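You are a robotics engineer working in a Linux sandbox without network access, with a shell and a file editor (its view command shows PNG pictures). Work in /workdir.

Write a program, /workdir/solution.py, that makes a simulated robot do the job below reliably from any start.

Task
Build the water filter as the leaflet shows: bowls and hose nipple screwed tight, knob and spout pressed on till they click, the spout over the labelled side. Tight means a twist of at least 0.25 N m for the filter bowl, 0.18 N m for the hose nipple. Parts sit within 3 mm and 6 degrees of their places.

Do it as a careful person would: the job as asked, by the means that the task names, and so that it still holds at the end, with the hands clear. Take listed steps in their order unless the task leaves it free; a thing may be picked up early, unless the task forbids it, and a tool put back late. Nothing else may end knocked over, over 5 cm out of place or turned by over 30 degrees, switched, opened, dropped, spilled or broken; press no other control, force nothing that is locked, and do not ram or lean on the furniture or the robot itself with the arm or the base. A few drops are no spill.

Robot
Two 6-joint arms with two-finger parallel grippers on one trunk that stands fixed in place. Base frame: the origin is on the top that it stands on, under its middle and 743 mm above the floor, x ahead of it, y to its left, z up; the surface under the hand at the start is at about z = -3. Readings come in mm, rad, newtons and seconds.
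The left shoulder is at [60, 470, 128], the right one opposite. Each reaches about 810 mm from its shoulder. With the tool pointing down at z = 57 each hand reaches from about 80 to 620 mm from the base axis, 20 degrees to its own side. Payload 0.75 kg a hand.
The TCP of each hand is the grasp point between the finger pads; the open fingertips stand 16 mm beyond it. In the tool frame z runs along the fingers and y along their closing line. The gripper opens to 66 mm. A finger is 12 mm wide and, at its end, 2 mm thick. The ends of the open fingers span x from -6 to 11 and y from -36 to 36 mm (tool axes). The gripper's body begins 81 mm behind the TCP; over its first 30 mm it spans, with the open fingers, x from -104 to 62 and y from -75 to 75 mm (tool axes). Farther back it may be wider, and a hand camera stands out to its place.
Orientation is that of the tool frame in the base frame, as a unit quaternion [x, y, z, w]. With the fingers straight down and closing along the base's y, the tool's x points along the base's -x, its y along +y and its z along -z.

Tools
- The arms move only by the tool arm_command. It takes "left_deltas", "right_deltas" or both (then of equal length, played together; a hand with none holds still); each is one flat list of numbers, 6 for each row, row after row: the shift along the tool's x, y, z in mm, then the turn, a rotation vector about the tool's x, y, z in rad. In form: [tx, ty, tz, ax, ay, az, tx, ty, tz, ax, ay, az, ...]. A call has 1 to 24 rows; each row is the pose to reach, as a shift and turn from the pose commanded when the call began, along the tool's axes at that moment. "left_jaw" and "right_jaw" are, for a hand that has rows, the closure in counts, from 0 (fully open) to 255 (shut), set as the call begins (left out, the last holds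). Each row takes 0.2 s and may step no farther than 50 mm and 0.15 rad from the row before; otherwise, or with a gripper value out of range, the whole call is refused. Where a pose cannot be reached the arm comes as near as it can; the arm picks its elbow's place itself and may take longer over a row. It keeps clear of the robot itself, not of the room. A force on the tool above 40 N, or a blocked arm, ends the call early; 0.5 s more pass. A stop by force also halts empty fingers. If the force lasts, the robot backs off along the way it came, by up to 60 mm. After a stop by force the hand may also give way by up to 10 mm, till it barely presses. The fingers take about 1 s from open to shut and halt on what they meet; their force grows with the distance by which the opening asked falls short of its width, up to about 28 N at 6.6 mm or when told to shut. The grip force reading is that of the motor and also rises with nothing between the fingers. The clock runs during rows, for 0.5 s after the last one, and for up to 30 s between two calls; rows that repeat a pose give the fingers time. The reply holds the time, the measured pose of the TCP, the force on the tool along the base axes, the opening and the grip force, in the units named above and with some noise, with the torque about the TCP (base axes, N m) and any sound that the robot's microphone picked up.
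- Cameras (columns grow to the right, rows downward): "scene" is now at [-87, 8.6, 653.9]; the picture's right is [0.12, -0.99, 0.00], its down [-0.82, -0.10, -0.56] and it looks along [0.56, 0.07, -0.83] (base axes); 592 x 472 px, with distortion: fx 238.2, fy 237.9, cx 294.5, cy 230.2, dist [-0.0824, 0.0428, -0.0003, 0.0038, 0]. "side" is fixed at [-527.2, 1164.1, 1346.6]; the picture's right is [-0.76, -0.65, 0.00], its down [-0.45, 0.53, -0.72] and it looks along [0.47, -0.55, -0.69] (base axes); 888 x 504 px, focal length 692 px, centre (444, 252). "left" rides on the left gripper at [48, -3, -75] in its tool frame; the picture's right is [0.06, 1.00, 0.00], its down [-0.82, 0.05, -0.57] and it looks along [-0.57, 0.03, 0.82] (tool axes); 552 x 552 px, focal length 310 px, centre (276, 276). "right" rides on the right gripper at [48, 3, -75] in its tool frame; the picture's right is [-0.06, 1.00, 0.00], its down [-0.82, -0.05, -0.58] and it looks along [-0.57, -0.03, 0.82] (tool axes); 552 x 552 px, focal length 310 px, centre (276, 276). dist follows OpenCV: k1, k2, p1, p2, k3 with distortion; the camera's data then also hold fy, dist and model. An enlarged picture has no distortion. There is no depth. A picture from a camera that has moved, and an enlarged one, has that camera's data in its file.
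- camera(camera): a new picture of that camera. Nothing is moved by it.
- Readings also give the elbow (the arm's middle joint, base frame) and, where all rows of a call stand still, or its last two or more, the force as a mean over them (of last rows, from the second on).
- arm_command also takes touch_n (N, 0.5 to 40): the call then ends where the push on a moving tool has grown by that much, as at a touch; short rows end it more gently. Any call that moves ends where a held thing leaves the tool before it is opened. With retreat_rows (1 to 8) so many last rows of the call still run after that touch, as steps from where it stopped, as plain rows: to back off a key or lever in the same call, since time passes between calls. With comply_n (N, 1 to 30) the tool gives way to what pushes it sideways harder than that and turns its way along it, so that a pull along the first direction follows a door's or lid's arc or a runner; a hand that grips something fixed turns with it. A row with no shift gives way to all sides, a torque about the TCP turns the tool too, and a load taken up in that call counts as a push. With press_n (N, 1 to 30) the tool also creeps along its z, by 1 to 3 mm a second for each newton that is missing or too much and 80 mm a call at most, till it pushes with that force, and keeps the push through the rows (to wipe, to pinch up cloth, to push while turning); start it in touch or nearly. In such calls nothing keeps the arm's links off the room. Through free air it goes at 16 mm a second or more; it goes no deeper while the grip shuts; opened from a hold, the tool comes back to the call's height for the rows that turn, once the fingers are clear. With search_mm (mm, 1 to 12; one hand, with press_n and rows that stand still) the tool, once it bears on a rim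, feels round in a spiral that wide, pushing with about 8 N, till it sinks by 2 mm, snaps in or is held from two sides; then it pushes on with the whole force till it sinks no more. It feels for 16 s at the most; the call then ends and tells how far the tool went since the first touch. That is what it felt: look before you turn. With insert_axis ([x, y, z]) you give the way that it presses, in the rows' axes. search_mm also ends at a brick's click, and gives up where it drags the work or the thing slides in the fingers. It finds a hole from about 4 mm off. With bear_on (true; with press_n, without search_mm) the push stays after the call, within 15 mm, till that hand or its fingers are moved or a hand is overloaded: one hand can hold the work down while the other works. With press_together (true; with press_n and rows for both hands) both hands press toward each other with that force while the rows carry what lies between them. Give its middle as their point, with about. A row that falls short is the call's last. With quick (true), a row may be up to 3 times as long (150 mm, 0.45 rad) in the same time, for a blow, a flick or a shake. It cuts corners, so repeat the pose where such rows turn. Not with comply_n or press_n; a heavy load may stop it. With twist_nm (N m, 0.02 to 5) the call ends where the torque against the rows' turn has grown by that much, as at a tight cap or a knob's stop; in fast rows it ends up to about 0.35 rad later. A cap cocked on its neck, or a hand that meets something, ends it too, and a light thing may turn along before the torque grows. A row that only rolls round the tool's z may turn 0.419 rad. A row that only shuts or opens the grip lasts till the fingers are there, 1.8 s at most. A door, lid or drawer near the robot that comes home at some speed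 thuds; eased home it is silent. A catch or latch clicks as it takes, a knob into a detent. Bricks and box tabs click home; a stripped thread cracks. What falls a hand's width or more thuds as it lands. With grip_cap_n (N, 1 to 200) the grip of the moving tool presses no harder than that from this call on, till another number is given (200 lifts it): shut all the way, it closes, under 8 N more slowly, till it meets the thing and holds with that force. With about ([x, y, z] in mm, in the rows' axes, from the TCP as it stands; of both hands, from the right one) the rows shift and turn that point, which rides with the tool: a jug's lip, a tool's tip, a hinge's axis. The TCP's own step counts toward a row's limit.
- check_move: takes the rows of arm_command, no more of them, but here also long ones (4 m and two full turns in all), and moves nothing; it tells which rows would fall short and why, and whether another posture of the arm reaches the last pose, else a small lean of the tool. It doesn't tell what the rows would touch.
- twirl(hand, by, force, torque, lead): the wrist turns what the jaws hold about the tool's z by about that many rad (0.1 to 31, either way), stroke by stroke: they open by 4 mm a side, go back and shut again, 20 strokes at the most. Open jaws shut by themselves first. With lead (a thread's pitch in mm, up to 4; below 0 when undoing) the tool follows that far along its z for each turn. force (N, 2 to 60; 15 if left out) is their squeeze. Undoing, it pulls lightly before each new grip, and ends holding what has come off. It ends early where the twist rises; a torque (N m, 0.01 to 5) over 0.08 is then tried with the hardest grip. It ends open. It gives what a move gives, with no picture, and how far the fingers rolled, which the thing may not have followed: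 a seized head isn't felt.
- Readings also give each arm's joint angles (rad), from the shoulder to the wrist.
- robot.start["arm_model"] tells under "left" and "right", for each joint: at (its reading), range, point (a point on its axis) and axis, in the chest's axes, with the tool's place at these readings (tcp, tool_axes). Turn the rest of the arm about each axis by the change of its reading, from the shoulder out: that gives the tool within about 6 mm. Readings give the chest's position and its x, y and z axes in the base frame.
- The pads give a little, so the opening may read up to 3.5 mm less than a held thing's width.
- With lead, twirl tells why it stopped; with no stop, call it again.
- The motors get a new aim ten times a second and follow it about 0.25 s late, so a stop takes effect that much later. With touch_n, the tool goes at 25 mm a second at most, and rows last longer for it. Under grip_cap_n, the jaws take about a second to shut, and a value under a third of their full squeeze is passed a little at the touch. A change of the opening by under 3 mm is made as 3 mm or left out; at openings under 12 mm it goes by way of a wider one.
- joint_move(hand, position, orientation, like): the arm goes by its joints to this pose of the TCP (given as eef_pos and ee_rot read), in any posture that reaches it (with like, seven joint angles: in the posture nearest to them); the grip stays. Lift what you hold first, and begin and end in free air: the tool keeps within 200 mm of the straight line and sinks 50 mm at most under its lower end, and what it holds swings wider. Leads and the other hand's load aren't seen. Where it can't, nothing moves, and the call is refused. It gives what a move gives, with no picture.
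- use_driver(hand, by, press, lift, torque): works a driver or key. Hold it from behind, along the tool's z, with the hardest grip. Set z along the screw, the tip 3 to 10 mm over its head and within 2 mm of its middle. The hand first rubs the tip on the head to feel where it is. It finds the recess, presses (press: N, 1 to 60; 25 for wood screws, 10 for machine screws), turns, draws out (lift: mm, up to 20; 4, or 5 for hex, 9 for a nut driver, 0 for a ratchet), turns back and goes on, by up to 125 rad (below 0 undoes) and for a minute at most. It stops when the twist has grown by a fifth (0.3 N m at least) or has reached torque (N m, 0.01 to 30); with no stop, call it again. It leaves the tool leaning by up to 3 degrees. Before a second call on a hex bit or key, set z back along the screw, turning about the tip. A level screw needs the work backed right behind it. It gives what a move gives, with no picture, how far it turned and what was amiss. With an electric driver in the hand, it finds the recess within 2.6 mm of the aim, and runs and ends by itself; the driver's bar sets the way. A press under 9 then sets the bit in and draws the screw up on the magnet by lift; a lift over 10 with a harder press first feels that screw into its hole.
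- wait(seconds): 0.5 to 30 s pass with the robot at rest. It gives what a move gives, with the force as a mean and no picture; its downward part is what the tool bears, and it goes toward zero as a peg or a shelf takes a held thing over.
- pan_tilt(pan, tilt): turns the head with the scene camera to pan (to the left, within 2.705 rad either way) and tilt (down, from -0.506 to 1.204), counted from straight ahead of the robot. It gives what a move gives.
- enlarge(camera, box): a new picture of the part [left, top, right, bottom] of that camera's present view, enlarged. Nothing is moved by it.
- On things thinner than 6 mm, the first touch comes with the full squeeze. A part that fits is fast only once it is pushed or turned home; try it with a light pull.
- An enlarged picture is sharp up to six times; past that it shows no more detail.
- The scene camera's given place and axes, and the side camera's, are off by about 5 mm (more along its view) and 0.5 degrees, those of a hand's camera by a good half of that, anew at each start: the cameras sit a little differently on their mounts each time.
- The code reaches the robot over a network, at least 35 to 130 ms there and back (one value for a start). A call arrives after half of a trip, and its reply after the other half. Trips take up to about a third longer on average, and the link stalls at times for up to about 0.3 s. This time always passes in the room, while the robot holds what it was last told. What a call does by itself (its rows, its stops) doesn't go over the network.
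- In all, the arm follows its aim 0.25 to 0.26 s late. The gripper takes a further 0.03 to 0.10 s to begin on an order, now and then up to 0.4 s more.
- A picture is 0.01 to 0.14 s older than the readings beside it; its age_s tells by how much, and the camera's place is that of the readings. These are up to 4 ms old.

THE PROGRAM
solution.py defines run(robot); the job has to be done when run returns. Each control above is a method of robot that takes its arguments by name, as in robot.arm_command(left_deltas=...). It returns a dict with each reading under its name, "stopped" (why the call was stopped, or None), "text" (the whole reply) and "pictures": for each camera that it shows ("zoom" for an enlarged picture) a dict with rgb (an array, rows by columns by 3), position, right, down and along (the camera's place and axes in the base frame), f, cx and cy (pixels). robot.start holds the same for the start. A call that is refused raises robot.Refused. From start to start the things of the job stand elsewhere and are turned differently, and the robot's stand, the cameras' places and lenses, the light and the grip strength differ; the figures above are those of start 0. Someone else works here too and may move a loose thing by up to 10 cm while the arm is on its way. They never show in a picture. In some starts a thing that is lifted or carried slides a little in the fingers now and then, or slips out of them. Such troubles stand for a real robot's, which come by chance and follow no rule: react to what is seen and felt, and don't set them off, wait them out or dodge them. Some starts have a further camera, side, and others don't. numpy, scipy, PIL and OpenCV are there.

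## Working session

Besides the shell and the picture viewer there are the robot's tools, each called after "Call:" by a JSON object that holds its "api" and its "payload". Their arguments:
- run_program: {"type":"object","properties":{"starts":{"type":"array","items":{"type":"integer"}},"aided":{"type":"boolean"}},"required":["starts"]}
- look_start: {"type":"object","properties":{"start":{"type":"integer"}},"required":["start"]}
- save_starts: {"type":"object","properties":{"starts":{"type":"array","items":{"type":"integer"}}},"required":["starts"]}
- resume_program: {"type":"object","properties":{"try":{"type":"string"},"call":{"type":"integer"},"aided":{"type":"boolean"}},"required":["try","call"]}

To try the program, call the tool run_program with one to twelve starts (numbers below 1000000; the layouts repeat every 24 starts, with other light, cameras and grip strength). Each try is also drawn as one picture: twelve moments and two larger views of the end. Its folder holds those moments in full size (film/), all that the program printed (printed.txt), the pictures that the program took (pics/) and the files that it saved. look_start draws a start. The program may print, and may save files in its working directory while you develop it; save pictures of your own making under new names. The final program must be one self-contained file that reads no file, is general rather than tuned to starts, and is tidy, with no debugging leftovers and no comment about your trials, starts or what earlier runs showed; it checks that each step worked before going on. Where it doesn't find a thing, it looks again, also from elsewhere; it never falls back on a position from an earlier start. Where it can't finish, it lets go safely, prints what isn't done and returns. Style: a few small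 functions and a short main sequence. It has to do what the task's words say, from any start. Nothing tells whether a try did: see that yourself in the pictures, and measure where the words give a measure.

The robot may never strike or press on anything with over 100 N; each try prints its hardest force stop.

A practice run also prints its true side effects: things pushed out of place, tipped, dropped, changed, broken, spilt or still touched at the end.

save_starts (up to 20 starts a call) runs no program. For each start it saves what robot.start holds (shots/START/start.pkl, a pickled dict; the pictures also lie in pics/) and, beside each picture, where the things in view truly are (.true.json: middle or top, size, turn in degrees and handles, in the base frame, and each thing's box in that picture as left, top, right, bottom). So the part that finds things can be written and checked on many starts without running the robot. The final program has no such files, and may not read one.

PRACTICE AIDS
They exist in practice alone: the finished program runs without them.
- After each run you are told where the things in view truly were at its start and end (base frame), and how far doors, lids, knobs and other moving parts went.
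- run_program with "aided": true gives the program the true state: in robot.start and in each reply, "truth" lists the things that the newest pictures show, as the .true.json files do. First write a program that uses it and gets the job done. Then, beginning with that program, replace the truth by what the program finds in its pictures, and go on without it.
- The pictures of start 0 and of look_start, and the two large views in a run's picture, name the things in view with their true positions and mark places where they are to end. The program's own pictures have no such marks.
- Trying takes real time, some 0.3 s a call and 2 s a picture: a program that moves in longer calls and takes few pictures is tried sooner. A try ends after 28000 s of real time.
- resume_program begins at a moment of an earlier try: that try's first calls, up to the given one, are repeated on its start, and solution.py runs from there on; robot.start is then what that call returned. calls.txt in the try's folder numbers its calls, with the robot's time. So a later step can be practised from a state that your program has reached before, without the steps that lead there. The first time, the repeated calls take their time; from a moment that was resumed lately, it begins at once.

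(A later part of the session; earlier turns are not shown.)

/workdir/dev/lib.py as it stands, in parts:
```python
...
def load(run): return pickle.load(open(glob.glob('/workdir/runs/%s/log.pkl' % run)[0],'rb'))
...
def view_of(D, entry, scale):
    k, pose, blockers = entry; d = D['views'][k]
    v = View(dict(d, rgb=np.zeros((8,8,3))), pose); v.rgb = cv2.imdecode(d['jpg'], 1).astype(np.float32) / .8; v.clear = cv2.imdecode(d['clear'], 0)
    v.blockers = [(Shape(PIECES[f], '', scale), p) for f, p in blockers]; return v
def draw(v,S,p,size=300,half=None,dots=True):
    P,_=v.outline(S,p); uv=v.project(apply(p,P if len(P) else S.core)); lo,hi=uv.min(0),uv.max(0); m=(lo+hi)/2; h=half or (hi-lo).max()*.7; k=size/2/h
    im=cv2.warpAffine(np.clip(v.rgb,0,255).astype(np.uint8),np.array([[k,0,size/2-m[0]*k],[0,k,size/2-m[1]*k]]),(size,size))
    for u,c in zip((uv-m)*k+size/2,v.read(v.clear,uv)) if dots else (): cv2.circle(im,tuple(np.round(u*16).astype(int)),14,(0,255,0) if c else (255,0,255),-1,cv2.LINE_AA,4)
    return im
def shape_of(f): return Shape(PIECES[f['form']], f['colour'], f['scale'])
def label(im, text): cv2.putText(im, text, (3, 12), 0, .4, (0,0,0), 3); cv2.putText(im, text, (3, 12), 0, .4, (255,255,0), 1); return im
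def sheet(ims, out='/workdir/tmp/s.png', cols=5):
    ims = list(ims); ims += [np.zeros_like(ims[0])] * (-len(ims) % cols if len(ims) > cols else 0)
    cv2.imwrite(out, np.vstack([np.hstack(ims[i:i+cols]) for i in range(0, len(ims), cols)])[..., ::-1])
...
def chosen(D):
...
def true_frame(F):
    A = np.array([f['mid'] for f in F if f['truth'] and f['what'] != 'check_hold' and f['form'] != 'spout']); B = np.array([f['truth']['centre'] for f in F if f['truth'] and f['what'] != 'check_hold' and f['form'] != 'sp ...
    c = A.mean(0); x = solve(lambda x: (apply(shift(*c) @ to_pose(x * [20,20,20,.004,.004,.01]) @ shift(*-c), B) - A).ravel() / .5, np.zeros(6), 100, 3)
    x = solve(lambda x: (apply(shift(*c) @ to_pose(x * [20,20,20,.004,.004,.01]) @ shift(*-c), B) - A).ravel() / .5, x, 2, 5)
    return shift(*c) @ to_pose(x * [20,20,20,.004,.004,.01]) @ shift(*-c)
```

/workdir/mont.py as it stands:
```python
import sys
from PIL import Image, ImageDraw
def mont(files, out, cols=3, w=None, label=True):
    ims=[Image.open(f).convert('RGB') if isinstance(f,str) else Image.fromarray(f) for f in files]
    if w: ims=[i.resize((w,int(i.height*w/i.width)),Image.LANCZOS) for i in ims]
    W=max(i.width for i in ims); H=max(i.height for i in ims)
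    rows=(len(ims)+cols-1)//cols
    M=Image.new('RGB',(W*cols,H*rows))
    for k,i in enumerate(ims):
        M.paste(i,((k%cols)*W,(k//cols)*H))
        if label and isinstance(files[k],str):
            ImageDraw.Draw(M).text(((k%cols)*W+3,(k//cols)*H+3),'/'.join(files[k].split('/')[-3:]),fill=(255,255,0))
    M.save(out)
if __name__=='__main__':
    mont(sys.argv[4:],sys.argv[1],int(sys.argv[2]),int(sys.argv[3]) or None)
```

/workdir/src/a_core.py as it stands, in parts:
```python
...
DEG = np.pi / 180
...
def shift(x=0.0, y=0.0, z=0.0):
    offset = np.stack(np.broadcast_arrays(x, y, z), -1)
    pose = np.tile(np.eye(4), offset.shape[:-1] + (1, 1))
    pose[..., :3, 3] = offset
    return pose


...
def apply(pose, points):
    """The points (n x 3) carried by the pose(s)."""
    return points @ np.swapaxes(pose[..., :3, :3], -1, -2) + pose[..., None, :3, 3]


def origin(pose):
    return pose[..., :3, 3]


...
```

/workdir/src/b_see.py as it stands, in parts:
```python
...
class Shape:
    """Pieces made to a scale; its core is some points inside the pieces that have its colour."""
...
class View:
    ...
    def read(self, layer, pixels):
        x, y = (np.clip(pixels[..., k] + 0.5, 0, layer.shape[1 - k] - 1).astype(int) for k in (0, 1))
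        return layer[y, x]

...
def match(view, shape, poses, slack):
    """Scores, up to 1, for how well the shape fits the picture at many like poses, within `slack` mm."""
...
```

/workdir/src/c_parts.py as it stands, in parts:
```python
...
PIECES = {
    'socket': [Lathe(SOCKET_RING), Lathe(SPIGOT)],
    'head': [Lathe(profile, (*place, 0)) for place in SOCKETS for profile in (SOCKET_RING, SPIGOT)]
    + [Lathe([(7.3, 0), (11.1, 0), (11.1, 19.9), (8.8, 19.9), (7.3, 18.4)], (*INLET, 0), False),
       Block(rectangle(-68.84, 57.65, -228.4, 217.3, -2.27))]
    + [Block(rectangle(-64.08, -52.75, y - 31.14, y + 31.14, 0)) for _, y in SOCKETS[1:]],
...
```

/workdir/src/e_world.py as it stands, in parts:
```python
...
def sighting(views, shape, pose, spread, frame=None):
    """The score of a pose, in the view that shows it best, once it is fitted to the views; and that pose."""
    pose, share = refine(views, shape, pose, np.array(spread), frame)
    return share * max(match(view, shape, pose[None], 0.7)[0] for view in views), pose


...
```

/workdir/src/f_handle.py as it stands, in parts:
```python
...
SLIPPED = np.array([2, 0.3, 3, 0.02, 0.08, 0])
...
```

```bash
cd /workdir && cat src/g_job.py src/z_dev.py src/z_drop.py
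```

```text
# ------------------------------------------------------------------ the steps

STEPS = ([('sieve', INLET), ('nipple', INLET)] + [('seal', socket) for socket in SOCKETS]
         + [(f'{filling} cartridge', socket) for filling, socket in zip(('sediment', 'carbon', 'clay'), SOCKETS)]
         + [(name, socket) for name in ('plug', 'bowl') for socket in SOCKETS] + [('knob', STEM), ('spout', OUTLET)])
THREADS = {'nipple': (2.0, 0.18), 'bowl': (3.0, 0.25)}  # the pitch, and the twist in N m that counts as tight
WRIST_DRAG = 0.15  # what the wrist's own friction adds to the twist that is read
TWIST_NOISE = 0.03


def target(job, part, place, height):
    """The part's pose at a height over its place; a plug goes by the cartridge under it."""
    pose = job.on_head(*place, height) @ spin(Z, np.pi)
    if part.name == 'plug':
        tops = [origin(other.pose @ shift(z=100 * job.scale)) for other in job.parts
                if other.kind.form == 'cartridge' and other.fitted]
        pose[:2, 3] = min(tops, key=lambda top: norm(top - origin(pose)))[:2]
    return pose


def proud(job, part, place):
    """How far the part stands above its seat; infinite if it is beside it or crooked."""
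    offset = job.middle(part) - origin(target(job, part, place, part.kind.seat + part.kind.height / 2))
    return offset[2] if norm(offset[:2]) < 3.5 and lean(part.pose) < (15 if part.kind.height < 25 else 6) * DEG else np.inf


def entered(job, part, place):
    return proud(job, part, place) < (part.kind.mouth - part.kind.seat) * job.scale


def move(job, part, goal, depth):
    """Takes the part to a pose; gives the arm that still holds it there."""
    arm = grasp(job, part, goal)
    lift(job, arm)
    put(job, arm, goal, depth)
    return arm


def choose(job, loose, place):
    """The loose part to use next. It is first handed across by way of the table if that is much easier."""
    goal = target(job, loose[0], place, loose[0].kind.rest)
    ways = [(plan(job, part, part.pose, goal)[0], part, None) for part in loose]
    if min(way[0] for way in ways) > 7:
        ways += [(3 + plan(job, part, part.pose, spot)[0] + plan(job, part, spot, goal)[0], part, spot)
                 for part in loose for spot in free_spots(job, part, np.array([150, 0, 0]))]
    cost, part, spot = min(ways, key=lambda way: way[0])
    if not np.isfinite(cost):
        raise Trouble(f'no {part.name} is within reach')
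    if spot is not None:
        let_go(job, move(job, part, spot, 0))
    return part


def bring(job, name, place):
    """Sets a part of this name in its place, unless one stands there already."""
    loose = [part for part in job.parts if part.name == name and not part.fitted and not part.lost]
    if not loose:
        raise Trouble(f'no {name} is in sight')
    for part in loose:
        if entered(job, part, place):
            return part
    part = choose(job, [part for part in loose if job.over_head(part.pose)] or loose, place)
    kind = part.kind
    arm = move(job, part, target(job, part, place, kind.rest), (kind.mouth - kind.rest) * job.scale)
    if name != 'spout':
        let_go(job, arm)
        inspect(job, arm, part, place, 2 if name == 'seal' else kind.rest)
    return part


def inspect(job, arm, part, place, height):
    """Measures a part that should stand at this height in its place; in doubt, also from other sides."""
    track_head(job)
    for width in (1, 2, 5):
        part.pose = target(job, part, place, height)
        if width > 1:
            arm = turn_to(job, job.middle(part), 150, 260) or arm
        if examine(job, arm, part, width * PLACED) and entered(job, part, place):
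            return
    raise Trouble(f'the {part.name} is not in its place')


def best_hand(job, tools, opening, part):
    """The arm and the tool pose, out of several, that are easiest to come to."""
    stations = np.stack([tools, tools @ shift(z=-HOVER)], 1)
    costs = np.array([strain(arm, stations, opening, job.solids(part)) for arm in job.arms]) - 10 * lean(tools)
    if not np.isfinite(costs).any():
        raise Trouble(f'no hand gets to the {part.name}')
    side, pick = np.unravel_index(costs.argmin(), costs.shape)
    return job.arms[side], tools[pick]


def tamp(job, part, place):
    """Pats a seal flat with both fingertips, where it stands highest and opposite."""
    opening = 57.5 * job.scale
    high = np.arctan2(part.pose[1, 2], part.pose[0, 2]) + np.pi / 2
    over = (shift(*origin(job.on_head(*place, 20))) @ spin(Z, high + np.array([0, np.pi, 0.3, np.pi + 0.3]))[:, None]
            @ spin(Y, np.pi - np.array([0, 0.3, -0.3])) @ shift(-3.5, 0, -17)).reshape(-1, 4, 4)
    arm, tool = best_hand(job, over, opening, part)
    approach(job, arm, tool, opening)
    arm.glide(tool)
    arm.settle(tool, PINCH, 0.6)
    arm.glide(shift(z=-16.5 * job.scale) @ tool, 4, free=False)
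    arm.push(arm.angles(shift(z=-16.5 * job.scale) @ tool), 4)
    arm.opening -= 6
    arm.glide(tool, 6, free=False)
    arm.glide(tool @ shift(z=-HOVER))
    inspect(job, arm, part, place, part.kind.seat)


def wind_back(job, arm, part, offset, squeeze):
    """Grips a part from above with the wrist wound back, and its axis so far along the tool's x."""
    grip = shift(*origin(part.pose @ shift(z=part.kind.floor * job.scale))) @ spin(Y, np.pi) @ shift(z=-17)
    tool = arm.tool(np.r_[arm.angles(grip)[:5], -2.85]) @ shift(-offset)
    above = shift(z=24) @ tool
    arm.opening = jaw_room(job, part)
    if norm(arm.miss(above, np.zeros(3))) < 10 and lean(arm.pose) > 3.1:
        arm.roll(-2.85 - arm.q[5])
    else:
        job.go(arm, arm.within_reach(shift(z=6) @ above))
    arm.settle(above, PINCH, 2, 3)
    arm.glide(tool, 8)
    arm.settle(tool, PINCH, 0.8)
    arm.grip(0, squeeze)
    check_grip(job, arm, part)


def unhand(job, arm, part):
    arm.grip(jaw_room(job, part))
    arm.glide(shift(z=24) @ arm.pose, 10)


def run_down(job, arm, part):
    """Spins a part down its thread with a light grip, stroke by stroke, until it resists."""
    for _ in range(5):
        wind_back(job, arm, part, 0, 16)
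        q = arm.q
        arm.push(q, 4)
        resists = any(arm.roll(2.85, 0.12, twist_nm=0.12) or arm.twist > WRIST_DRAG + 0.1
                      or not in_grip(job, arm, part) for _ in range(2))
        part.pose = shift(z=(q - arm.q)[5] / (2 * np.pi) * THREADS[part.name][0]) @ part.pose
        unhand(job, arm, part)
        if resists:
            return


def tighten(job, arm, part):
    """Turns a part on in small steps with a firm grip; tells the twist that it surely took."""
    wind_back(job, arm, part, PINCH[0], 26)
    axis, twists, twist = arm.aim @ shift(PINCH[0]), [0], 0
    for angle in np.arange(0.05, 1, 0.05):
        if arm.send([axis @ spin(Z, angle) @ shift(-PINCH[0])] * 3) or not in_grip(job, arm, part):
            break
        twists = sorted([*twists, arm.twist - WRIST_DRAG])
        twist = max(twists[-2] - TWIST_NOISE, twists[-1] - 4 * TWIST_NOISE)
        if twist > THREADS[part.name][1] + 0.06:
            break
    unhand(job, arm, part)
    return twist


def screw(job, part, place):
    arm, twist = job.nearest_arm(origin(part.pose)), 0
    for _ in range(4):
        if twist < 0.08:
            run_down(job, arm, part)
            inspect(job, arm, part, place, part.kind.seat)
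        twist = tighten(job, arm, part)
        inspect(job, arm, part, place, part.kind.seat)
        if twist > THREADS[part.name][1]:
            return
    raise Trouble(f'the {part.name} does not get tight')


def press_home(job, arm, most):
    """Presses straight down ever harder, up to so many N or until something clicks."""
    start = arm.pose
    for force in range(6, most + 1, 4):
        against_drift = shift(*-np.clip(1.5 * arm.miss(start, PINCH)[:2], -4, 4))
        if job.link.clicked or arm.push(arm.angles(against_drift @ start), force) or arm.force > 35:
            return


def press(job, part, place, most):
    """Presses on the middle of a part's top with the fingertips, or with their corners if the hand has to lean."""
    top, opening = part.pose @ shift(z=part.kind.height * job.scale), 0.4 * part.kind.waist
    tips = spin(Y, np.pi - np.array([0, 0.15, 0.3])) @ shift([-3.5, -9.5, -11], 0, -17)
    tools = shift(*origin(top)) @ HEADINGS[:, None] @ tips
    arm, tool = best_hand(job, tools.reshape(-1, 4, 4), opening, part)
    approach(job, arm, tool, opening)
    arm.glide(shift(z=5) @ tool)
    arm.settle(shift(z=5) @ tool, PINCH, 1.0)
    arm.glide(tool, 3, free=False)
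    press_home(job, arm, most)
    back_off(arm)
    inspect(job, arm, part, place, part.kind.seat)


def press_spout(job, part, place):
    """Turns the spout over the labelled side and presses it down; the fingers may first slide to its collar."""
    def askew(pose):
        return to_vector(inv(target(job, part, place, 0)) @ pose)[5]

    arm = next((arm for arm in job.arms if arm.part is part), None) or grasp(job, part, part.pose)
    pose = arm.pose @ arm.held
    if abs(askew(pose)) > 2 * DEG:
        arm.glide(pose @ spin(Z, -askew(pose)) @ inv(arm.held), free=False)
    for _ in range(3):
        press_home(job, arm, 58)
    let_go(job, arm)
    inspect(job, arm, part, place, part.kind.seat)
    if abs(askew(part.pose)) > 5 * DEG:
        raise Trouble('the spout does not point over the labelled side')


def fasten(job, part, place):
    """Gets a part that stands in its place all the way home."""
    if part.name in THREADS:
        screw(job, part, place)
    elif part.name == 'spout':
        press_spout(job, part, place)
    elif part.name == 'knob':
        press(job, part, place, 58)
    elif part.name == 'seal':
        for _ in range(3):
            if proud(job, part, place) + 30 * lean(part.pose) > 1.3:
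                tamp(job, part, place)
    elif proud(job, part, place) > 1.5:
        press(job, part, place, part.kind.force + 6)
    if part.name in ('knob', 'spout') and not job.link.clicked:
        raise Trouble(f'the {part.name} did not click')
    if proud(job, part, place) > 3:
        raise Trouble(f'the {part.name} is not all the way home')
    part.fitted = True


def fit(job, name, place):
    """One step of the leaflet; after a setback, it first sees how things stand."""
    if job.setbacks:
        clear_hands(job)
        track_head(job)
        take_stock(job, table_views(job), thorough=True)
        seek_lost(job)
    else:
        job.link.clicked = False
    fasten(job, bring(job, name, place), place)


def persist(job, step, *arguments):
    """Tries a step a few times; tells whether it worked."""
    for attempt in range(5):
        job.setbacks = attempt
        try:
            step(job, *arguments)
            return True
        except Trouble as trouble:
            print(f'Setback: {trouble}.')
    return False


def run(robot):
    job, steps = Job(robot), list(STEPS)
    if persist(job, get_bearings):
        while steps and persist(job, fit, *steps[0]):
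            steps.pop(0)
        if not persist(job, clear_hands):
            print('The hands are not clear.')
    print('Not fitted: ' + ', '.join(name for name, _ in steps) if steps else 'The filter is built.')


# ---- development only
import resource, pickle, sys, time, traceback, base64
np.set_printoptions(precision=1, suppress=True, linewidth=200)
DEV = dict(n=0, t=0, views=[], fits=[], calls=[], truth=[], job=None, states=[])
LOG = open('log.txt', 'w')
def say(*a): print('[%d %.0fs]' % (DEV['n'], DEV['t']), *a, file=LOG, flush=True)
def stack(k=6):
    f = sys._getframe(2); names = []
    while f and len(names) < k:
        if f.f_code.co_name not in names[-1:] and f.f_code.co_name != 'wrapped': names.append(f.f_code.co_name)
        f = f.f_back
    return names
def hook(owner, name, before=None, after=None):
    space = globals() if owner is None else None
    inner = space[name] if owner is None else getattr(owner, name)
    def wrapped(*a, **k):
        memo = before(*a, **k) if before else None
        out = inner(*a, **k)
        if after: after(out, memo, *a, **k)
        return out
    if owner is None: space[name] = wrapped
    else: setattr(owner, name, wrapped)
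def a_call(r, memo, self, control, **kw):
    DEV['n'] += 1; DEV['t'] = self.readings['t']
    if r.get('truth'): DEV['truth'] = r['truth']
    DEV['calls'].append(dict(n=DEV['n'], control=control, by=stack(), kw=kw, r={k: v for k, v in r.items() if k != 'pictures'}))
    news = [l for l in r['text'].split('\n') if control in ('arm_command', 'joint_move') and l and not l.startswith(('left_', 'right_', 'chest', 'head pan', 'left joints', 'right joints', 't:'))]
    if news or r.get('stopped'): say('NEWS', stack()[1:5], r.get('stopped'), news)
hook(Link, 'call', None, a_call)
def form(shape): return next((k for k, p in PIECES.items() if p is shape.pieces), 'fingers').replace('riser', 'spout')
def a_refine(out, memo, views, shape, pose, spread, frame=None, reaches=None):
    for v in views:
        if not hasattr(v, 'id'):
            v.id = len(DEV['views'])
            DEV['views'].append(dict(n=DEV['n'], f=v.focal, cx=v.centre[0] + .5, cy=v.centre[1] + .5, clear=cv2.imencode('.png', v.clear)[1], jpg=cv2.imencode('.jpg', np.clip(v.rgb * .8, 0, 255).astype(np.uint8), [1, 95, 7, 0x111111])[1]))
    DEV['fits'].append(dict(n=DEV['n'], by=stack(8), views=[(v.id, v.pose, [(form(s), p) for s, p in v.blockers]) for v in views], form=form(shape), colour=shape.colour, scale=shape.scale, start=pose, spread=spread, frame=frame, pose=out[0], share=out[1]))
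hook(None, 'refine', None, a_refine)
hook(None, 'sighting', None, lambda out, memo, *a, **k: DEV['fits'][-1].update(score=out[0]))
hook(Job, '__init__', None, lambda out, memo, self, robot: DEV.update(job=self))
def state(job):
    return dict(n=DEV['n'], head=job.head, scale=job.scale, rack=job.rack, stand=job.stand, scene_pose=job.scene_pose, errors=[a.errors for a in job.arms], brackets=[a.bracket for a in job.arms], gains=[a.camera.gain for a in job.arms] + [job.scene.gain], parts=[(p.pose, p.fitted) for p in job.parts], arms=[(a.aim, a.aim_known, a.opening, a.droop.copy(), a.friction.copy()) for a in job.arms])
def b_fit(job, name, place):
    DEV['step'] = STEPS.index((name, place))
    if not job.setbacks: DEV['states'].append(state(job)); say('=== STEP', DEV['step'], name)
hook(None, 'fit', b_fit)
def tl(pose): return pose[:2, 2] / DEG
def a_examine(out, memo, job, arm, part=None, *a, **k):
    part = part or arm.part
    F = [f for f in DEV['fits'][-9:] if f['n'] == DEV['n']]
    for f in F: f['chosen'] = bool((origin(f['pose']) == origin(part.pose)).all()); f['pose'] = part.pose if f['chosen'] else f['pose']
    rel = inv(job.head) @ part.pose
    say(' see', stack()[0], part.name[:6], arm.name[0], 'score', ' '.join('%.2f' % f.get('score', 0) for f in F), 'moved', origin(part.pose - memo), 'tilt', tl(part.pose), 'head', origin(rel) / job.scale, 'gap %.1f' % arm.gap)
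hook(None, 'examine', lambda job, arm, part, *a, **k: part.pose, a_examine)
hook(None, 'check_hold', lambda job, arm: arm.pose @ arm.held, a_examine)
hook(Arm, 'settle', lambda *a, **k: DEV['n'], lambda out, n, arm, goal, tip, *a, **k: say('   settle', stack()[0], DEV['n'] - n, arm.miss(goal, tip)))
hook(None, 'lower', None, lambda out, memo, arm, goal, *a, **k: say('  lowered', arm.miss(goal @ inv(arm.held), origin(arm.held)), 'F', arm.link.readings[arm.name + '_force']))
hook(None, 'plan', None, lambda out, memo, job, part, *a: stack()[0] == 'grasp' and say(' take', part.name, out[1].name, origin(part.pose), 'lean %.0f' % (lean(part.pose) / DEG), 'cost %.1f tilt %.2f' % (out[0], np.arctan2(-out[2][0, 2], -out[2][2, 2]))))
hook(None, 'take_stock', lambda job, *a, **k: [(p.pose, p.lost) for p in job.parts], lambda out, memo, job, views, thorough=False: sum(m[1] for m in memo) < 16 and say(' STOCK', len(views), [(p.name, 'LOST') if p.lost else (p.name, origin(p.pose), round(lean(p.pose) / DEG)) for p, (pose, was) in zip(job.parts, memo) if was or norm(origin(pose - p.pose)) > 5]))
hook(None, 'check_hold', None, lambda out, memo, job, arm: out > 2.5 and say(' SLIP %.1f' % out, arm.part.name))
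hook(Arm, 'push', None, lambda out, memo, arm, q, force: say('   push', force, arm.miss(arm.tool(q), PINCH), 'F', arm.link.readings[arm.name + '_force']))
hook(Arm, 'roll', lambda arm, *a, **k: arm.q, lambda out, q, arm, *a, **k: k and say('   rolled %.2f' % (arm.q - q)[5], 'z %.1f' % ((arm.pose - DEV['job'].head)[2, 3] / DEV['job'].scale), 'F', arm.link.readings[arm.name + '_force'], 'M', arm.link.readings[arm.name + '_ft_torque'], arm.gap))
hook(None, 'track_head', lambda job: job.head, lambda out, h, job: say('  head', stack()[0], 'score', *['%.2f' % f['score'] for f in DEV['fits'][-4:] if f['n'] == DEV['n']], np.array2string(to_vector(inv(DEV['states'][0]['head']) @ job.head)[[0, 1, 5]] / [1, 1, DEG], precision=2)))
hook(None, 'tighten', lambda *a: DEV['n'], lambda out, n, job, arm, part: say('  tightened', part.name, '%.2f' % out, *['%.2f/%.0f' % (c['r'][arm.name + '_ft_torque'][2], c['r'][arm.name + '_opening']) for c in DEV['calls'] if c['n'] > n and c['by'][1] == 'tighten']))
hook(Trouble, '__init__', lambda self, *a: say('TROUBLE', *a, stack()))
RESUME = None
def resumed(robot):
    st = pickle.loads(base64.b64decode(RESUME))
    pictures = {name: robot.camera(camera=name)['pictures'][name] for name in ('left', 'right', 'scene')}
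    robot.start = dict(robot.wait(seconds=.5), pictures=pictures)
    DEV['n'] = st['n'] + 4
    global get_bearings
    def get_bearings(job):
        job.head, job.scale, job.rack, job.stand, job.scene_pose = (st[k] for k in ('head', 'scale', 'rack', 'stand', 'scene_pose'))
        job.scene = Camera(job.link, 'scene', pictures['scene']); job.scene.gain = st['gains'][2]
        for a, e, b, g, s in zip(job.arms, st['errors'], st['brackets'], st['gains'], st['arms']):
            a.errors, a.bracket, a.camera.gain = e, b, g; a.aim, a.aim_known, a.opening, a.droop, a.friction = s
        for p, (pose, fitted) in zip(job.parts, st['parts']): p.pose, p.fitted, p.lost = pose, fitted, pose is None
    done = sum(f for _, f in st['parts'])
    global fit
    inner = fit
    def fit(job, name, place):
        if done <= STEPS.index((name, place)) < done + st['count']: inner(job, name, place)
_run = run
def run(robot):
    t0 = time.time()
    try:
        if RESUME: resumed(robot)
        _run(robot)
    except Exception: traceback.print_exc(file=LOG); print(traceback.format_exc()[-200:])
    job = DEV.pop('job'); DEV['state'] = state(job); pickle.dump(DEV, open('log.pkl', 'wb')); LOG.flush()
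    print('real %.0f s, cpu %.0f, %d MB' % (time.time() - t0, time.process_time(), resource.getrusage(0).ru_maxrss / 1024))

# ---- development only: lets parts fall on purpose, to practise picking them up again
_lift, DICE = lift, []
ODDS = dict(sieve=.6, nipple=.5, seal=.3, cartridge=.2, plug=.35, bowl=.25, knob=.5, spout=.8)
def lift(job, arm):
    _lift(job, arm)
    if not DICE: DICE.append(np.random.default_rng(int(abs(job.head[1, 3]) * 1000)))
    if job.setbacks == 0 and DICE[0].random() < ODDS[arm.part.kind.form]:
        way = DICE[0].normal(size=2); way *= DICE[0].uniform(0, 14) / norm(way)
        say('DROP', arm.part.name, way)
        aim = arm.aim
        arm.opening = min(arm.gap + 9, 66)
        arm.send([shift(*way) @ aim, shift(*-way) @ aim, aim])
        arm.grip(0)
        raise Trouble('dropped on purpose: ' + arm.part.name)
_persist = persist
def persist(job, step, *a):
    ok = _persist(job, step, *a)
    if not ok: say('FAILED', a); print('FAILED', a[:1])
    return ok or bool(a) and 'cartridge' not in a[0]
```

```bash
cd /workdir && ls runs | tail -30 && cat lg && awk '/STEP 12/,/STEP 13/' runs/024_start100/log.txt | cut -c1-230 | head -80
```

```text
021_start51
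021_start52
021_start53
021_start54
021_start55
021_start56
021_start57
021_start58
021_start59
022_start53
022_start54
022_start73
022_start77
022_start78
022_start79
022_start80
022_start81
022_start82
022_start83
023_start54
024_start100
024_start101
024_start103
024_start104
024_start105
024_start107
024_start96
024_start97
024_start98
024_start99
#!/bin/sh
# lg RUN [grep-pattern]
grep -v "^  File\|^    \|^Traceback" /workdir/runs/$1/log.txt | sed -e "s/ the commanded pose is now the measured one.*//" -e 's/  */ /g' -e 's/\[ /[/g' | grep -E "${2:-.}" | cut -c1-${3:-170}
[717 1203s] === STEP 12 bowl
[717 1203s]  take bowl left [ 441.5 -102.5   -3.8] lean 0 cost 1.8 tilt 0.75
[720 1214s]  see check_place bowl l score 0.44 0.48 moved [-0.8 -0.8 -0.5] tilt [-0.1 -0.1] head [ 157.  -211.4  -39.8] gap 59.3
[722 1217s]  see check_place bowl l score 0.53 0.47 moved [ 0.3 -0.3 -0. ] tilt [-0.1 -0.1] head [ 157.2 -211.7  -39.8] gap 59.3
[724 1219s]    settle grasp 2 [ 1.  -0.1  1. ]
[730 1226s]    settle grasp 5 [-0.4 -0.1  1.2]
[732 1228s]  see check_place bowl l score 0.25 0.12 moved [-0.6  0.3 -0. ] tilt [-0.1 -0.1] head [ 156.7 -211.4  -39.8] gap 38.9
[736 1234s]  see put bowl l score 0.17 0.14 0.17 0.62 moved [  4.1   0.9 -12.3] tilt [-0.8 -0.9] head [  1.9  -1.3 118.5] gap 37.5
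[736 1234s]  SLIP 13.0 bowl
[739 1238s]  see put bowl l score 0.64 0.66 0.66 0.66 moved [0.2 0.  0.3] tilt [ 0.3 -0.3] head [ -1.4  -1.5 129.6] gap 37.5
[740 1238s]   head line_up score 0.74 [-0.78 -0.35  0.19]
[747 1247s]    settle line_up 6 [-0.3  0.4 -0.5]
[749 1247s]  see put bowl l score 0.60 0.60 0.63 0.64 moved [ 0.5 -0.1  0.3] tilt [-0.4 -0.3] head [  0.2   0.4 129.2] gap 37.5
[750 1247s]   head line_up score 0.74 [-0.78 -0.34  0.19]
[755 1256s]    settle line_up 4 [ 0.5  0.2 -0. ]
[757 1256s]  see put bowl l score 0.24 0.48 0.49 0.52 moved [ 2.9 -1.  -0.6] tilt [-1.2  0.3] head [ 3.4 -0.8 25. ] gap 37.5
[757 1256s]  SLIP 3.1 bowl
[758 1256s]   head line_up score 0.70 [-0.8  -0.35  0.19]
[763 1264s]    settle line_up 4 [ 0.2 -0.2 -0. ]
[766 1267s]   lowered [ 1.6 -0.8  2.8] F [1.8, -1.0, -0.2]
[769 1268s]  see put bowl l score 0.47 0.47 0.53 0.52 moved [ 1.  -0.2  0. ] tilt [-0.8  0.2] head [ 3.  -0.1 22.9] gap 37.5
[770 1268s]   head line_up score 0.70 [-0.8  -0.38  0.2 ]
[772 1272s]    settle line_up 1 [-0.2 -0.5  0.8]
[775 1276s]   lowered [ 0.2 -0.6 -0.6] F [-0.2, -1.3, 2.2]
[780 1281s]   head inspect score 0.72 [-0.77 -0.33  0.2 ]
[782 1281s]  see inspect bowl l score 0.26 0.19 moved [-1.3 -0.5  0.3] tilt [0.4 0.1] head [-1.3 -0.5 10.6] gap 59.5
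[785 1291s]    settle wind_back 1 [-0.7 -0.9  0.4]
[795 1303s] NEWS ['follow', 'nudge', 'settle', 'wind_back'] stopped in row 2 (left hand): the force on the tool passed its limit at 40 N (the readings are from after the stop); the commanded pose is now the measured one ['stops so
[795 1303s] TROUBLE the left arm was stopped: stopped in row 2 (left hand): the force on the tool passed its limit at 40 N (the readings are from after the stop); the commanded pose is now the measured one ['follow', 'nudge', 'set
[796 1304s] NEWS ['grip', 'clear_hands', 'fit', 'persist'] None ['stops so far: 1, the hardest at 40 N']
[797 1305s] NEWS ['follow', 'travel', 'go', 'park'] None ['stops so far: 1, the hardest at 40 N']
[798 1310s] NEWS ['follow', 'travel', 'go', 'park'] None ['stops so far: 1, the hardest at 40 N']
[799 1310s]   head fit score 0.72 [-0.78 -0.35  0.19]
[807 1310s]  STOCK 8 []
[808 1323s] NEWS ['follow', 'travel', 'go', 'wind_back'] None ['stops so far: 1, the hardest at 40 N']
[808 1323s]    settle wind_back 0 [-0.  -1.9  3. ]
[809 1325s] NEWS ['follow', 'glide', 'wind_back', 'run_down'] None ['stops so far: 1, the hardest at 40 N']
[810 1326s] NEWS ['follow', 'nudge', 'settle', 'wind_back'] None ['stops so far: 1, the hardest at 40 N']
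[811 1327s] NEWS ['follow', 'nudge', 'settle', 'wind_back'] None ['stops so far: 1, the hardest at 40 N']
[812 1328s] NEWS ['follow', 'nudge', 'settle', 'wind_back'] None ['stops so far: 1, the hardest at 40 N']
[813 1329s] NEWS ['follow', 'nudge', 'settle', 'wind_back'] None ['stops so far: 1, the hardest at 40 N']
[814 1330s] NEWS ['follow', 'nudge', 'settle', 'wind_back'] None ['stops so far: 1, the hardest at 40 N']
[815 1331s] NEWS ['follow', 'nudge', 'settle', 'wind_back'] None ['stops so far: 1, the hardest at 40 N']
[816 1332s] NEWS ['follow', 'nudge', 'settle', 'wind_back'] stopped in row 2 (left hand): the force on the tool passed its limit at 45 N (the readings are from after the stop); the commanded pose is now the measured one ['stops so
[816 1332s] TROUBLE the left arm was stopped: stopped in row 2 (left hand): the force on the tool passed its limit at 45 N (the readings are from after the stop); the commanded pose is now the measured one ['follow', 'nudge', 'set
[817 1334s] NEWS ['grip', 'clear_hands', 'fit', 'persist'] None ['stops so far: 2, the hardest at 45 N']
[818 1335s] NEWS ['follow', 'travel', 'go', 'park'] None ['stops so far: 2, the hardest at 45 N']
[819 1340s] NEWS ['follow', 'travel', 'go', 'park'] None ['stops so far: 2, the hardest at 45 N']
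[820 1340s]   head fit score 0.72 [-0.78 -0.35  0.19]
[828 1340s]  STOCK 8 []
[829 1353s] NEWS ['follow', 'travel', 'go', 'wind_back'] None ['stops so far: 2, the hardest at 45 N']
[830 1354s] NEWS ['follow', 'nudge', 'settle', 'wind_back'] None ['stops so far: 2, the hardest at 45 N']
[831 1355s] NEWS ['follow', 'nudge', 'settle', 'wind_back'] None ['stops so far: 2, the hardest at 45 N']
[832 1356s] NEWS ['follow', 'nudge', 'settle', 'wind_back'] None ['stops so far: 2, the hardest at 45 N']
[833 1357s] NEWS ['follow', 'nudge', 'settle', 'wind_back'] None ['stops so far: 2, the hardest at 45 N']
[834 1358s] NEWS ['follow', 'nudge', 'settle', 'wind_back'] None ['stops so far: 2, the hardest at 45 N']
[835 1359s] NEWS ['follow', 'nudge', 'settle', 'wind_back'] None ['stops so far: 2, the hardest at 45 N']
[835 1359s]    settle wind_back 6 [-0.8 -1.3  3.2]
[836 1361s] NEWS ['follow', 'glide', 'wind_back', 'run_down'] None ['stops so far: 2, the hardest at 45 N']
[837 1362s] NEWS ['follow', 'nudge', 'settle', 'wind_back'] None ['stops so far: 2, the hardest at 45 N']
[838 1363s] NEWS ['follow', 'nudge', 'settle', 'wind_back'] None ['stops so far: 2, the hardest at 45 N']
[839 1364s] NEWS ['follow', 'nudge', 'settle', 'wind_back'] None ['stops so far: 2, the hardest at 45 N']
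[840 1365s] NEWS ['follow', 'nudge', 'settle', 'wind_back'] None ['stops so far: 2, the hardest at 45 N']
[841 1366s] NEWS ['follow', 'nudge', 'settle', 'wind_back'] None ['stops so far: 2, the hardest at 45 N']
[842 1367s] NEWS ['follow', 'nudge', 'settle', 'wind_back'] None ['stops so far: 2, the hardest at 45 N']
[843 1368s] NEWS ['follow', 'nudge', 'settle', 'wind_back'] None ['stops so far: 2, the hardest at 45 N']
[844 1369s] NEWS ['follow', 'nudge', 'settle', 'wind_back'] None ['stops so far: 2, the hardest at 45 N']
[845 1370s] NEWS ['follow', 'nudge', 'settle', 'wind_back'] stopped in row 2 (left hand): the force on the tool passed its limit at 40 N (the readings are from after the stop); the commanded pose is now the measured one ['stops so
[845 1370s] TROUBLE the left arm was stopped: stopped in row 2 (left hand): the force on the tool passed its limit at 40 N (the readings are from after the stop); the commanded pose is now the measured one ['follow', 'nudge', 'set
[846 1371s] NEWS ['grip', 'clear_hands', 'fit', 'persist'] None ['stops so far: 3, the hardest at 45 N']
[847 1372s] NEWS ['follow', 'travel', 'go', 'park'] None ['stops so far: 3, the hardest at 45 N']
[848 1377s] NEWS ['follow', 'travel', 'go', 'park'] None ['stops so far: 3, the hardest at 45 N']
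[849 1377s]   head fit score 0.71 [-0.79 -0.35  0.18]
[857 1377s]  STOCK 8 []
[858 1390s] NEWS ['follow', 'travel', 'go', 'wind_back'] None ['stops so far: 3, the hardest at 45 N']
[859 1391s] NEWS ['follow', 'nudge', 'settle', 'wind_back'] None ['stops so far: 3, the hardest at 45 N']
[860 1392s] NEWS ['follow', 'nudge', 'settle', 'wind_back'] None ['stops so far: 3, the hardest at 45 N']
[861 1393s] NEWS ['follow', 'nudge', 'settle', 'wind_back'] None ['stops so far: 3, the hardest at 45 N']
[861 1393s]    settle wind_back 3 [0.3 1.4 0.6]
[862 1395s] NEWS ['follow', 'glide', 'wind_back', 'run_down'] None ['stops so far: 3, the hardest at 45 N']
```

```bash
cd /workdir && cat dev/lib.py && cat dev/calls.py && cat dev/t_slip.py && cat dev/resume.py
```

```text
import os; os.environ['OMP_NUM_THREADS']='1'; os.environ['OPENBLAS_NUM_THREADS']='1'
import pickle, sys, re, glob, time, numpy as np
sys.path.insert(0,'/workdir')
for _f in sorted(glob.glob('/workdir/src/[a-w]_*.py')): exec(compile(open(_f).read(), _f, 'exec'))
np.set_printoptions(precision=2, suppress=True, linewidth=200)
from mont import mont
class FakeRobot:
    class Refused(Exception): pass
    start = pickle.load(open('/workdir/shots/0/start.pkl','rb'))
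def restore(job, st):
    job.head, job.scale, job.rack, job.stand, job.scene_pose = (st[k] for k in ('head','scale','rack','stand','scene_pose'))
    for a,e,b,g in zip(job.arms, st['errors'], st['brackets'], st['gains']): a.errors, a.bracket, a.camera.gain = e, b, g
    for p,(pose,fitted) in zip(job.parts, st['parts']): p.pose, p.fitted, p.lost = pose, fitted, pose is None
    return job
def load(run): return pickle.load(open(glob.glob('/workdir/runs/%s/log.pkl' % run)[0],'rb'))
def sub(path, old, new):
    path = glob.glob('/workdir/src/%s*.py' % path)[0]
    s = open(path).read(); assert s.count(old) == 1, (path, old, s.count(old)); open(path, 'w').write(s.replace(old, new))
def view_of(D, entry, scale):
    k, pose, blockers = entry; d = D['views'][k]
    v = View(dict(d, rgb=np.zeros((8,8,3))), pose); v.rgb = cv2.imdecode(d['jpg'], 1).astype(np.float32) / .8; v.clear = cv2.imdecode(d['clear'], 0)
    v.blockers = [(Shape(PIECES[f], '', scale), p) for f, p in blockers]; return v
def draw(v,S,p,size=300,half=None,dots=True):
    P,_=v.outline(S,p); uv=v.project(apply(p,P if len(P) else S.core)); lo,hi=uv.min(0),uv.max(0); m=(lo+hi)/2; h=half or (hi-lo).max()*.7; k=size/2/h
    im=cv2.warpAffine(np.clip(v.rgb,0,255).astype(np.uint8),np.array([[k,0,size/2-m[0]*k],[0,k,size/2-m[1]*k]]),(size,size))
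    for u,c in zip((uv-m)*k+size/2,v.read(v.clear,uv)) if dots else (): cv2.circle(im,tuple(np.round(u*16).astype(int)),14,(0,255,0) if c else (255,0,255),-1,cv2.LINE_AA,4)
    return im
def shape_of(f): return Shape(PIECES[f['form']], f['colour'], f['scale'])
def label(im, text): cv2.putText(im, text, (3, 12), 0, .4, (0,0,0), 3); cv2.putText(im, text, (3, 12), 0, .4, (255,255,0), 1); return im
def sheet(ims, out='/workdir/tmp/s.png', cols=5):
    ims = list(ims); ims += [np.zeros_like(ims[0])] * (-len(ims) % cols if len(ims) > cols else 0)
    cv2.imwrite(out, np.vstack([np.hstack(ims[i:i+cols]) for i in range(0, len(ims), cols)])[..., ::-1])
TN = {'sieve':'sieve','nipple':'nipple','seal':'seal','cartridge':'cartridge','plug':'plug','bowl':'bowl','knob':'knob','spout':'spout'}
HT = {k.form: k.height for k in KINDS.values()}
def chosen(D):
    out = []
    for n in sorted({f['n'] for f in D['fits'] if 'best_fit' in f['by']}):
        f = max((f for f in D['fits'] if f['n'] == n and 'best_fit' in f['by']), key=lambda f: (f.get('chosen', 0), f.get('score', 0)))
        f['what'] = next(b for b in f['by'][f['by'].index('best_fit') + 1:] if b not in ('examine', 'check_place', '<genexpr>', '<listcomp>')); f['first'] = next(g for g in D['fits'] if g['n'] == n and 'best_fit' in g['by'])
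        c = next(c for c in D['calls'] if c['n'] == n); f['mid'] = origin(f['pose'] @ shift(z=HT[f['form']] * f['scale'] / 2))
        T = [t for t in c['r'].get('truth') or [] if f['form'] in t['name']]
        f['truth'] = min(T, key=lambda t: norm(t['centre'] - f['mid'])) if T else None
        out.append(f)
    return out
def true_frame(F):
    A = np.array([f['mid'] for f in F if f['truth'] and f['what'] != 'check_hold' and f['form'] != 'spout']); B = np.array([f['truth']['centre'] for f in F if f['truth'] and f['what'] != 'check_hold' and f['form'] != 'spout'])
    c = A.mean(0); x = solve(lambda x: (apply(shift(*c) @ to_pose(x * [20,20,20,.004,.004,.01]) @ shift(*-c), B) - A).ravel() / .5, np.zeros(6), 100, 3)
    x = solve(lambda x: (apply(shift(*c) @ to_pose(x * [20,20,20,.004,.004,.01]) @ shift(*-c), B) - A).ravel() / .5, x, 2, 5)
    return shift(*c) @ to_pose(x * [20,20,20,.004,.004,.01]) @ shift(*-c)
# usage: calls.py RUN from to [truth regex]
exec(open('/workdir/dev/lib.py').read())
np.set_printoptions(precision=1)
D=load(sys.argv[1]); h='left'
for c in D['calls']:
    h = 'left' if 'left_deltas' in c['kw'] else 'right' if 'right_deltas' in c['kw'] else c['kw'].get('hand', h)
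    if int(sys.argv[2]) <= c['n'] <= int(sys.argv[3]) and h+'_force' in c['r']:
        r = c['r']; T=[(t['centre'],t['yaw'],t['tilt']) for t in r.get('truth') or [] if len(sys.argv) > 4 and re.search(sys.argv[4], t['name'])]
        if len(T) > 1: T = [min(T, key=lambda t: norm(np.array(t[0]) - r[h+'_eef_pos']))]
        print(re.sub(r'\.0\b|[\'\[\],]', '', '%d %s %s | F %s | Mz %s w %s q6 %.2f | %s %s' % (c['n'], c['by'][1:3], r[h+'_eef_pos'], r[h+'_force'], r[h+'_ft_torque'][2], r[h+'_opening'], r[h+'_joint angles'][6], T, (r.get('stopped') or '')[11:70] + ' '.join(l for l in r['text'].splitlines() if l.startswith('heard')))))
exec(open('/workdir/dev/lib.py').read())
from collections import defaultdict
rng=np.random.default_rng(0)
def grid(views,S,pose,pinch,keep=3):
    x,z=np.mgrid[-18:19:1.5,-18:19:1.5].reshape(2,-1); found=[]
    for a in np.arange(-48,49,6)*DEG:
        poses=pinch@shift(x,0,z)@spin(Y,a)@inv(pinch)@pose
        sc=sum(match(v,S,poses,1.5) for v in views); found.append((sc.max(),poses[sc.argmax()]))
    found.sort(key=lambda e:-e[0])
    return max((sighting(views,S,p,SLIPPED,pinch) for _,p in found[:keep]),key=lambda e:e[0])
def cem(views,S,pose,pinch):
    g=hunt(views,S,pose,np.array([8,.3,8,.02,.3,0]),pinch,7)
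    return sighting(views,S,g,SLIPPED,pinch)
res=defaultdict(list)
for s in sys.argv[1:]:
    D=load(s); job=restore(Job(FakeRobot),D['state'])
    for f in chosen(D):
        if f['what']!='check_hold': continue
        V=[view_of(D,e,f['scale']) for e in f['views']]; V[0].least=.35
        c=[c for c in D['calls'] if c['n']<=f['n'] and c['control']=='enlarge' and c['kw']['camera']!='scene'][-1]
        arm=job.arms[c['kw']['camera']=='right']; pinch=V[0].pose@inv(arm.mount())@shift(*PINCH); S=shape_of(f)
        if f['form']=='spout': V[1].clear[4:-4,4:-4]=1
        d=rng.uniform(-1,1,3)*[10,10,.5]*(f['score']>.17)
        prior=pinch@spin(Y,d[2])@shift(d[0],0,d[1])@inv(pinch)@f['pose']
        row=[f['score']]
        for m in (grid,cem):
            t=time.time(); sc,p=m(V,S,prior,pinch); row+=[sc,norm(origin(p-f['pose'])),np.arccos(min(1,p[:3,2]@f['pose'][:3,2]))/DEG,time.time()-t]
        res[f['form']].append(row)
for k,r in res.items():
    r=np.array(r); print(k,len(r),'grid ok',((r[:,2]<3)&(r[:,3]<6)).mean().round(2),'cem ok',((r[:,6]<3)&(r[:,7]<6)).mean().round(2),'median',np.median(r,0))
    if k=='spout': print(r)
# usage: resume.py RUN STEP COUNT  -> builds solution.py, prints the call number
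exec(open('/workdir/dev/lib.py').read())
import base64, subprocess
D = load(sys.argv[1]); st = next(s for s in D['states'] if sum(f for _, f in s['parts']) == int(sys.argv[2])); st['count'] = int(sys.argv[3])
subprocess.run(['/workdir/build.sh', *sys.argv[4:], 'z_dev.py'])
s = open('/workdir/solution.py').read().replace('RESUME = None', 'RESUME = %r' % base64.b64encode(pickle.dumps(st)))
open('/workdir/solution.py', 'w').write(s); print('call', st['n'])
```

```bash
cd /workdir && cat > tmp/v.py <<'E'
exec(open('/workdir/dev/lib.py').read())
D=load('024_start100'); F=chosen(D); T=true_frame(F)
ims=[]
for f in F:
    if 730<=f['n']<=783:
        t=f['truth']
        print(f['n'],f['what'],'score %.2f'%f['score'],'mid',f['mid'],'true',apply(T,np.array([t['centre']]))[0] if t else None, t and t['tilt'], 'tilt est', f['pose'][:2,2]/DEG)
        if f['n'] in (739,749,757,769,782):
            for e in f['views']:
                v=view_of(D,e,f['scale']); ims.append(label(draw(v,shape_of(f),f['pose'],330),str(f['n'])))
sheet(ims[0::2]+ims[1::2],cols=5)
E
python tmp/v.py; python dev/calls.py 024_start100 755 782 bowl
```

```text
732 grasp score 0.25 mid [ 440.33 -103.37   70.72] true [ 439.88 -103.28   70.57] 0 tilt est [-0.06 -0.07]
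736 check_hold score 0.62 mid [283.77 107.91 230.4 ] true [280.24 108.17 236.02] 0 tilt est [-0.8  -0.91]
739 check_hold score 0.66 mid [281.84 108.44 241.66] true [279.26 108.17 247.02] 1 tilt est [ 0.25 -0.32]
749 check_hold score 0.60 mid [282.52 110.41 241.21] true [280.28 110.16 246.02] 1 tilt est [-0.43 -0.28]
757 check_hold score 0.48 mid [284.67 109.97 136.14] true [282.14 109.27 141.02] 1 tilt est [-1.22  0.25]
769 check_hold score 0.47 mid [284.86 110.62 133.98] true [282.15 110.27 139.02] 1 tilt est [-0.76  0.21]
782 inspect score 0.26 mid [282.09 110.09 121.58] true [296.14 112.15 117.  ] 14 tilt est [0.36 0.15]
755 follow nudge 275.5 122.5 226.3 | F 0.3 -1.1 -1.6 | Mz -0.02 w 37.5 q6 0.97 | (284 115 143 -39 1) 
759 follow glide 276.1 122.1 218 | F -0.9 -0.1 1.9 | Mz -0.15 w 37.5 q6 0.96 | (283 115 135 -39 1) 
760 follow nudge 274.8 122.6 216.2 | F 0 -0.1 -5.1 | Mz -0.11 w 37.5 q6 0.96 | (281 116 133 -39 1) 
761 follow nudge 275.1 123 216.3 | F -0.5 1.4 -5.7 | Mz -0.07 w 37.5 q6 0.96 | (281 116 133 -39 1) 
762 follow nudge 275.3 122.9 217.1 | F -1.6 2.9 -5.7 | Mz 0.03 w 37.5 q6 0.96 | (281 116 134 -39 1) 
763 follow nudge 276 122.1 218.3 | F 0.2 -2.6 -0.2 | Mz 0 w 37.5 q6 0.96 | (283 115 135 -39 1) 
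764 follow nudge 276.1 121.6 217.4 | F 2.6 -5.1 3.2 | Mz -0.01 w 37.5 q6 0.97 | (283 114 134 -39 1) 
765 follow nudge 276.5 121.5 215 | F -0.5 0.3 1.8 | Mz -0.08 w 37.5 q6 0.98 | (283 114 132 -39 1) 
766 follow nudge 277 122.3 214.6 | F 1.8 -1 -0.2 | Mz -0.13 w 37.5 q6 0.98 | (283 115 132 -38 1) 
767 follow glide 276.6 122.8 224.4 | F -1 2.1 -5 | Mz 0.03 w 37.5 q6 0.96 | (284 116 141 -39 1) 
771 follow glide 276.1 121.2 220.8 | F -1 -1.8 2.8 | Mz 0.08 w 37.5 q6 0.96 | (283 114 138 -39 1) 
772 follow nudge 275.9 121.9 219.3 | F 0.3 -3.2 2 | Mz 0.08 w 37.5 q6 0.95 | (282 115 136 -39 2) 
773 follow nudge 276.6 122.2 216.7 | F 2.4 -5.9 2.1 | Mz 0.01 w 37.5 q6 0.96 | (283 115 133 -39 1) 
774 follow nudge 276.2 122.2 214 | F -0.3 -0.3 3 | Mz 0.04 w 37.5 q6 0.97 | (282 115 131 -39 2) 
775 follow nudge 276.3 122.2 211.4 | F -0.2 -1.3 2.2 | Mz 0.16 w 37.5 q6 0.97 | (282 115 128 -39 2) 
776 follow let_go 276.1 122.1 211.3 | F -1.2 -2.1 -1.5 | Mz 0.07 w 37.5 q6 0.97 | (282 115 128 -39 2) 
777 grip let_go 277.1 121.9 212 | F 0.7 -0.5 -0.8 | Mz -0.03 w 59.5 q6 0.97 | (298 118 119 -38 14) 
778 follow glide 263.4 132 231.5 | F 1.8 -1.6 -3.6 | Mz 0 w 59.5 q6 0.97 | (298 118 119 -38 14) 
779 follow glide 248.8 139.3 252.5 | F 1.2 -0.2 -5 | Mz -0.02 w 59.5 q6 0.96 | (298 118 119 -38 14) 
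```

View /workdir/tmp/s.png

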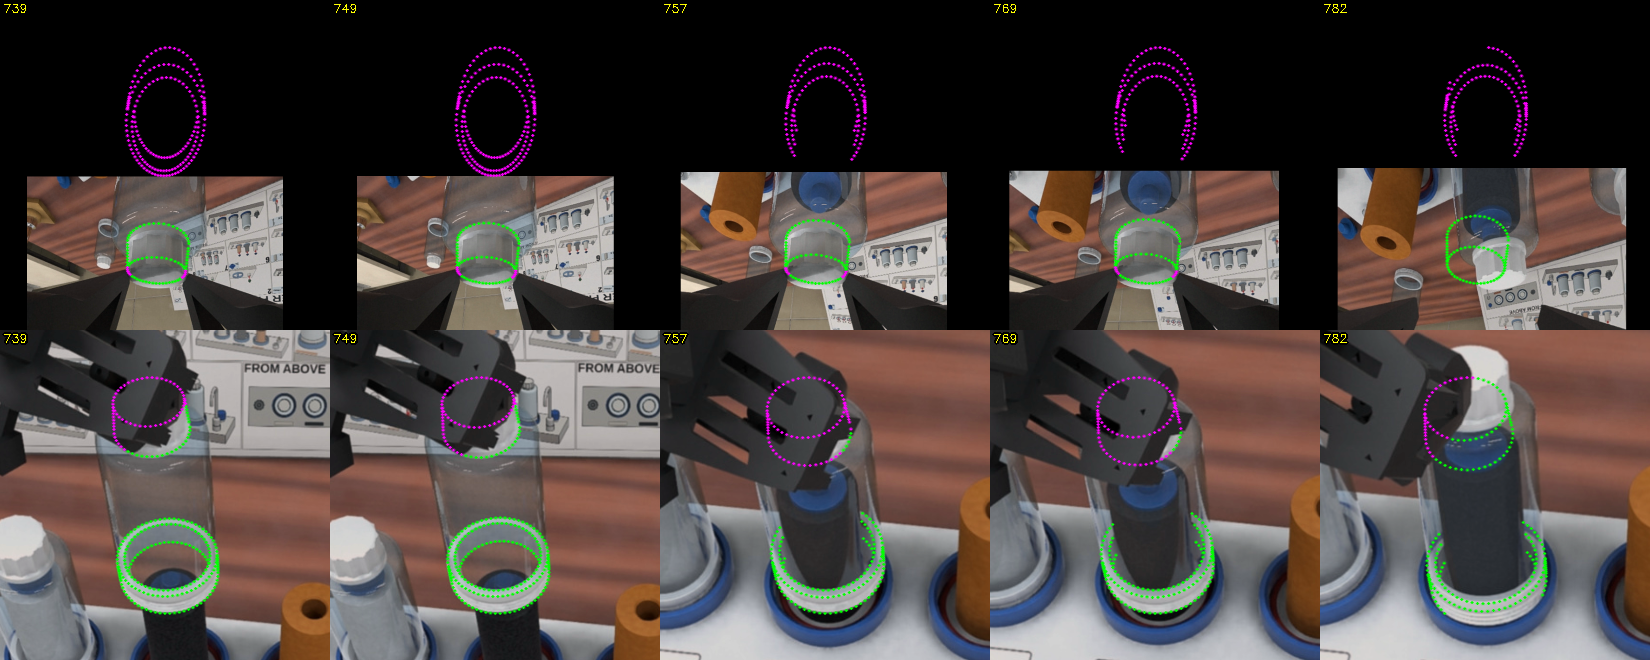

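```bash
cd /workdir && cat > tmp/v.py <<'E'
exec(open('/workdir/dev/lib.py').read())
D=load('024_start100'); F=chosen(D); T=true_frame(F)
ims=[]
for f in F:
    if f['n'] in (732,739):
        t=f['truth']; V=[view_of(D,e,f['scale']) for e in f['views']]; V[0].least=.35; S=shape_of(f)
        d=apply(T,np.array([t['centre']]))[0]-f['mid']
        p=shift(*d)@f['pose']
        for k in (0,.5,1,1.3):
            sc,q=sighting(V,S,shift(*k*d)@f['pose'],SLIPPED,f['frame']); print(f['n'],k,round(sc,2),origin(q-f['pose']),[match(v,S,q[None],.7)[0].round(2) for v in V])
        v=V[0]; top=Shape(PIECES['bowl'][1:],'',f['scale'])
        ims+=[draw(v,top,f['pose'],450,dots=False),draw(v,top,f['pose'],450),draw(v,top,p,450)]
sheet(ims,cols=3)
E
python tmp/v.py
```

```text
732 0 0.25 [-0.18 -0.24 -0.09] [np.float64(0.47)]
732 0.5 0.25 [-0.17 -0.21 -0.09] [np.float64(0.47)]
732 1 0.25 [-0.13 -0.18 -0.09] [np.float64(0.47)]
732 1.3 0.25 [-0.11 -0.16 -0.09] [np.float64(0.47)]
739 0 0.65 [-0.01  0.04  0.05] [np.float64(0.31), np.float64(0.9)]
739 0.5 0.61 [-1.78 -0.48  2.19] [np.float64(0.24), np.float64(0.88)]
739 1 0.6 [-4.13 -1.1   5.04] [np.float64(0.2), np.float64(0.88)]
739 1.3 0.59 [-4.3  -1.14  5.24] [np.float64(0.17), np.float64(0.88)]
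```

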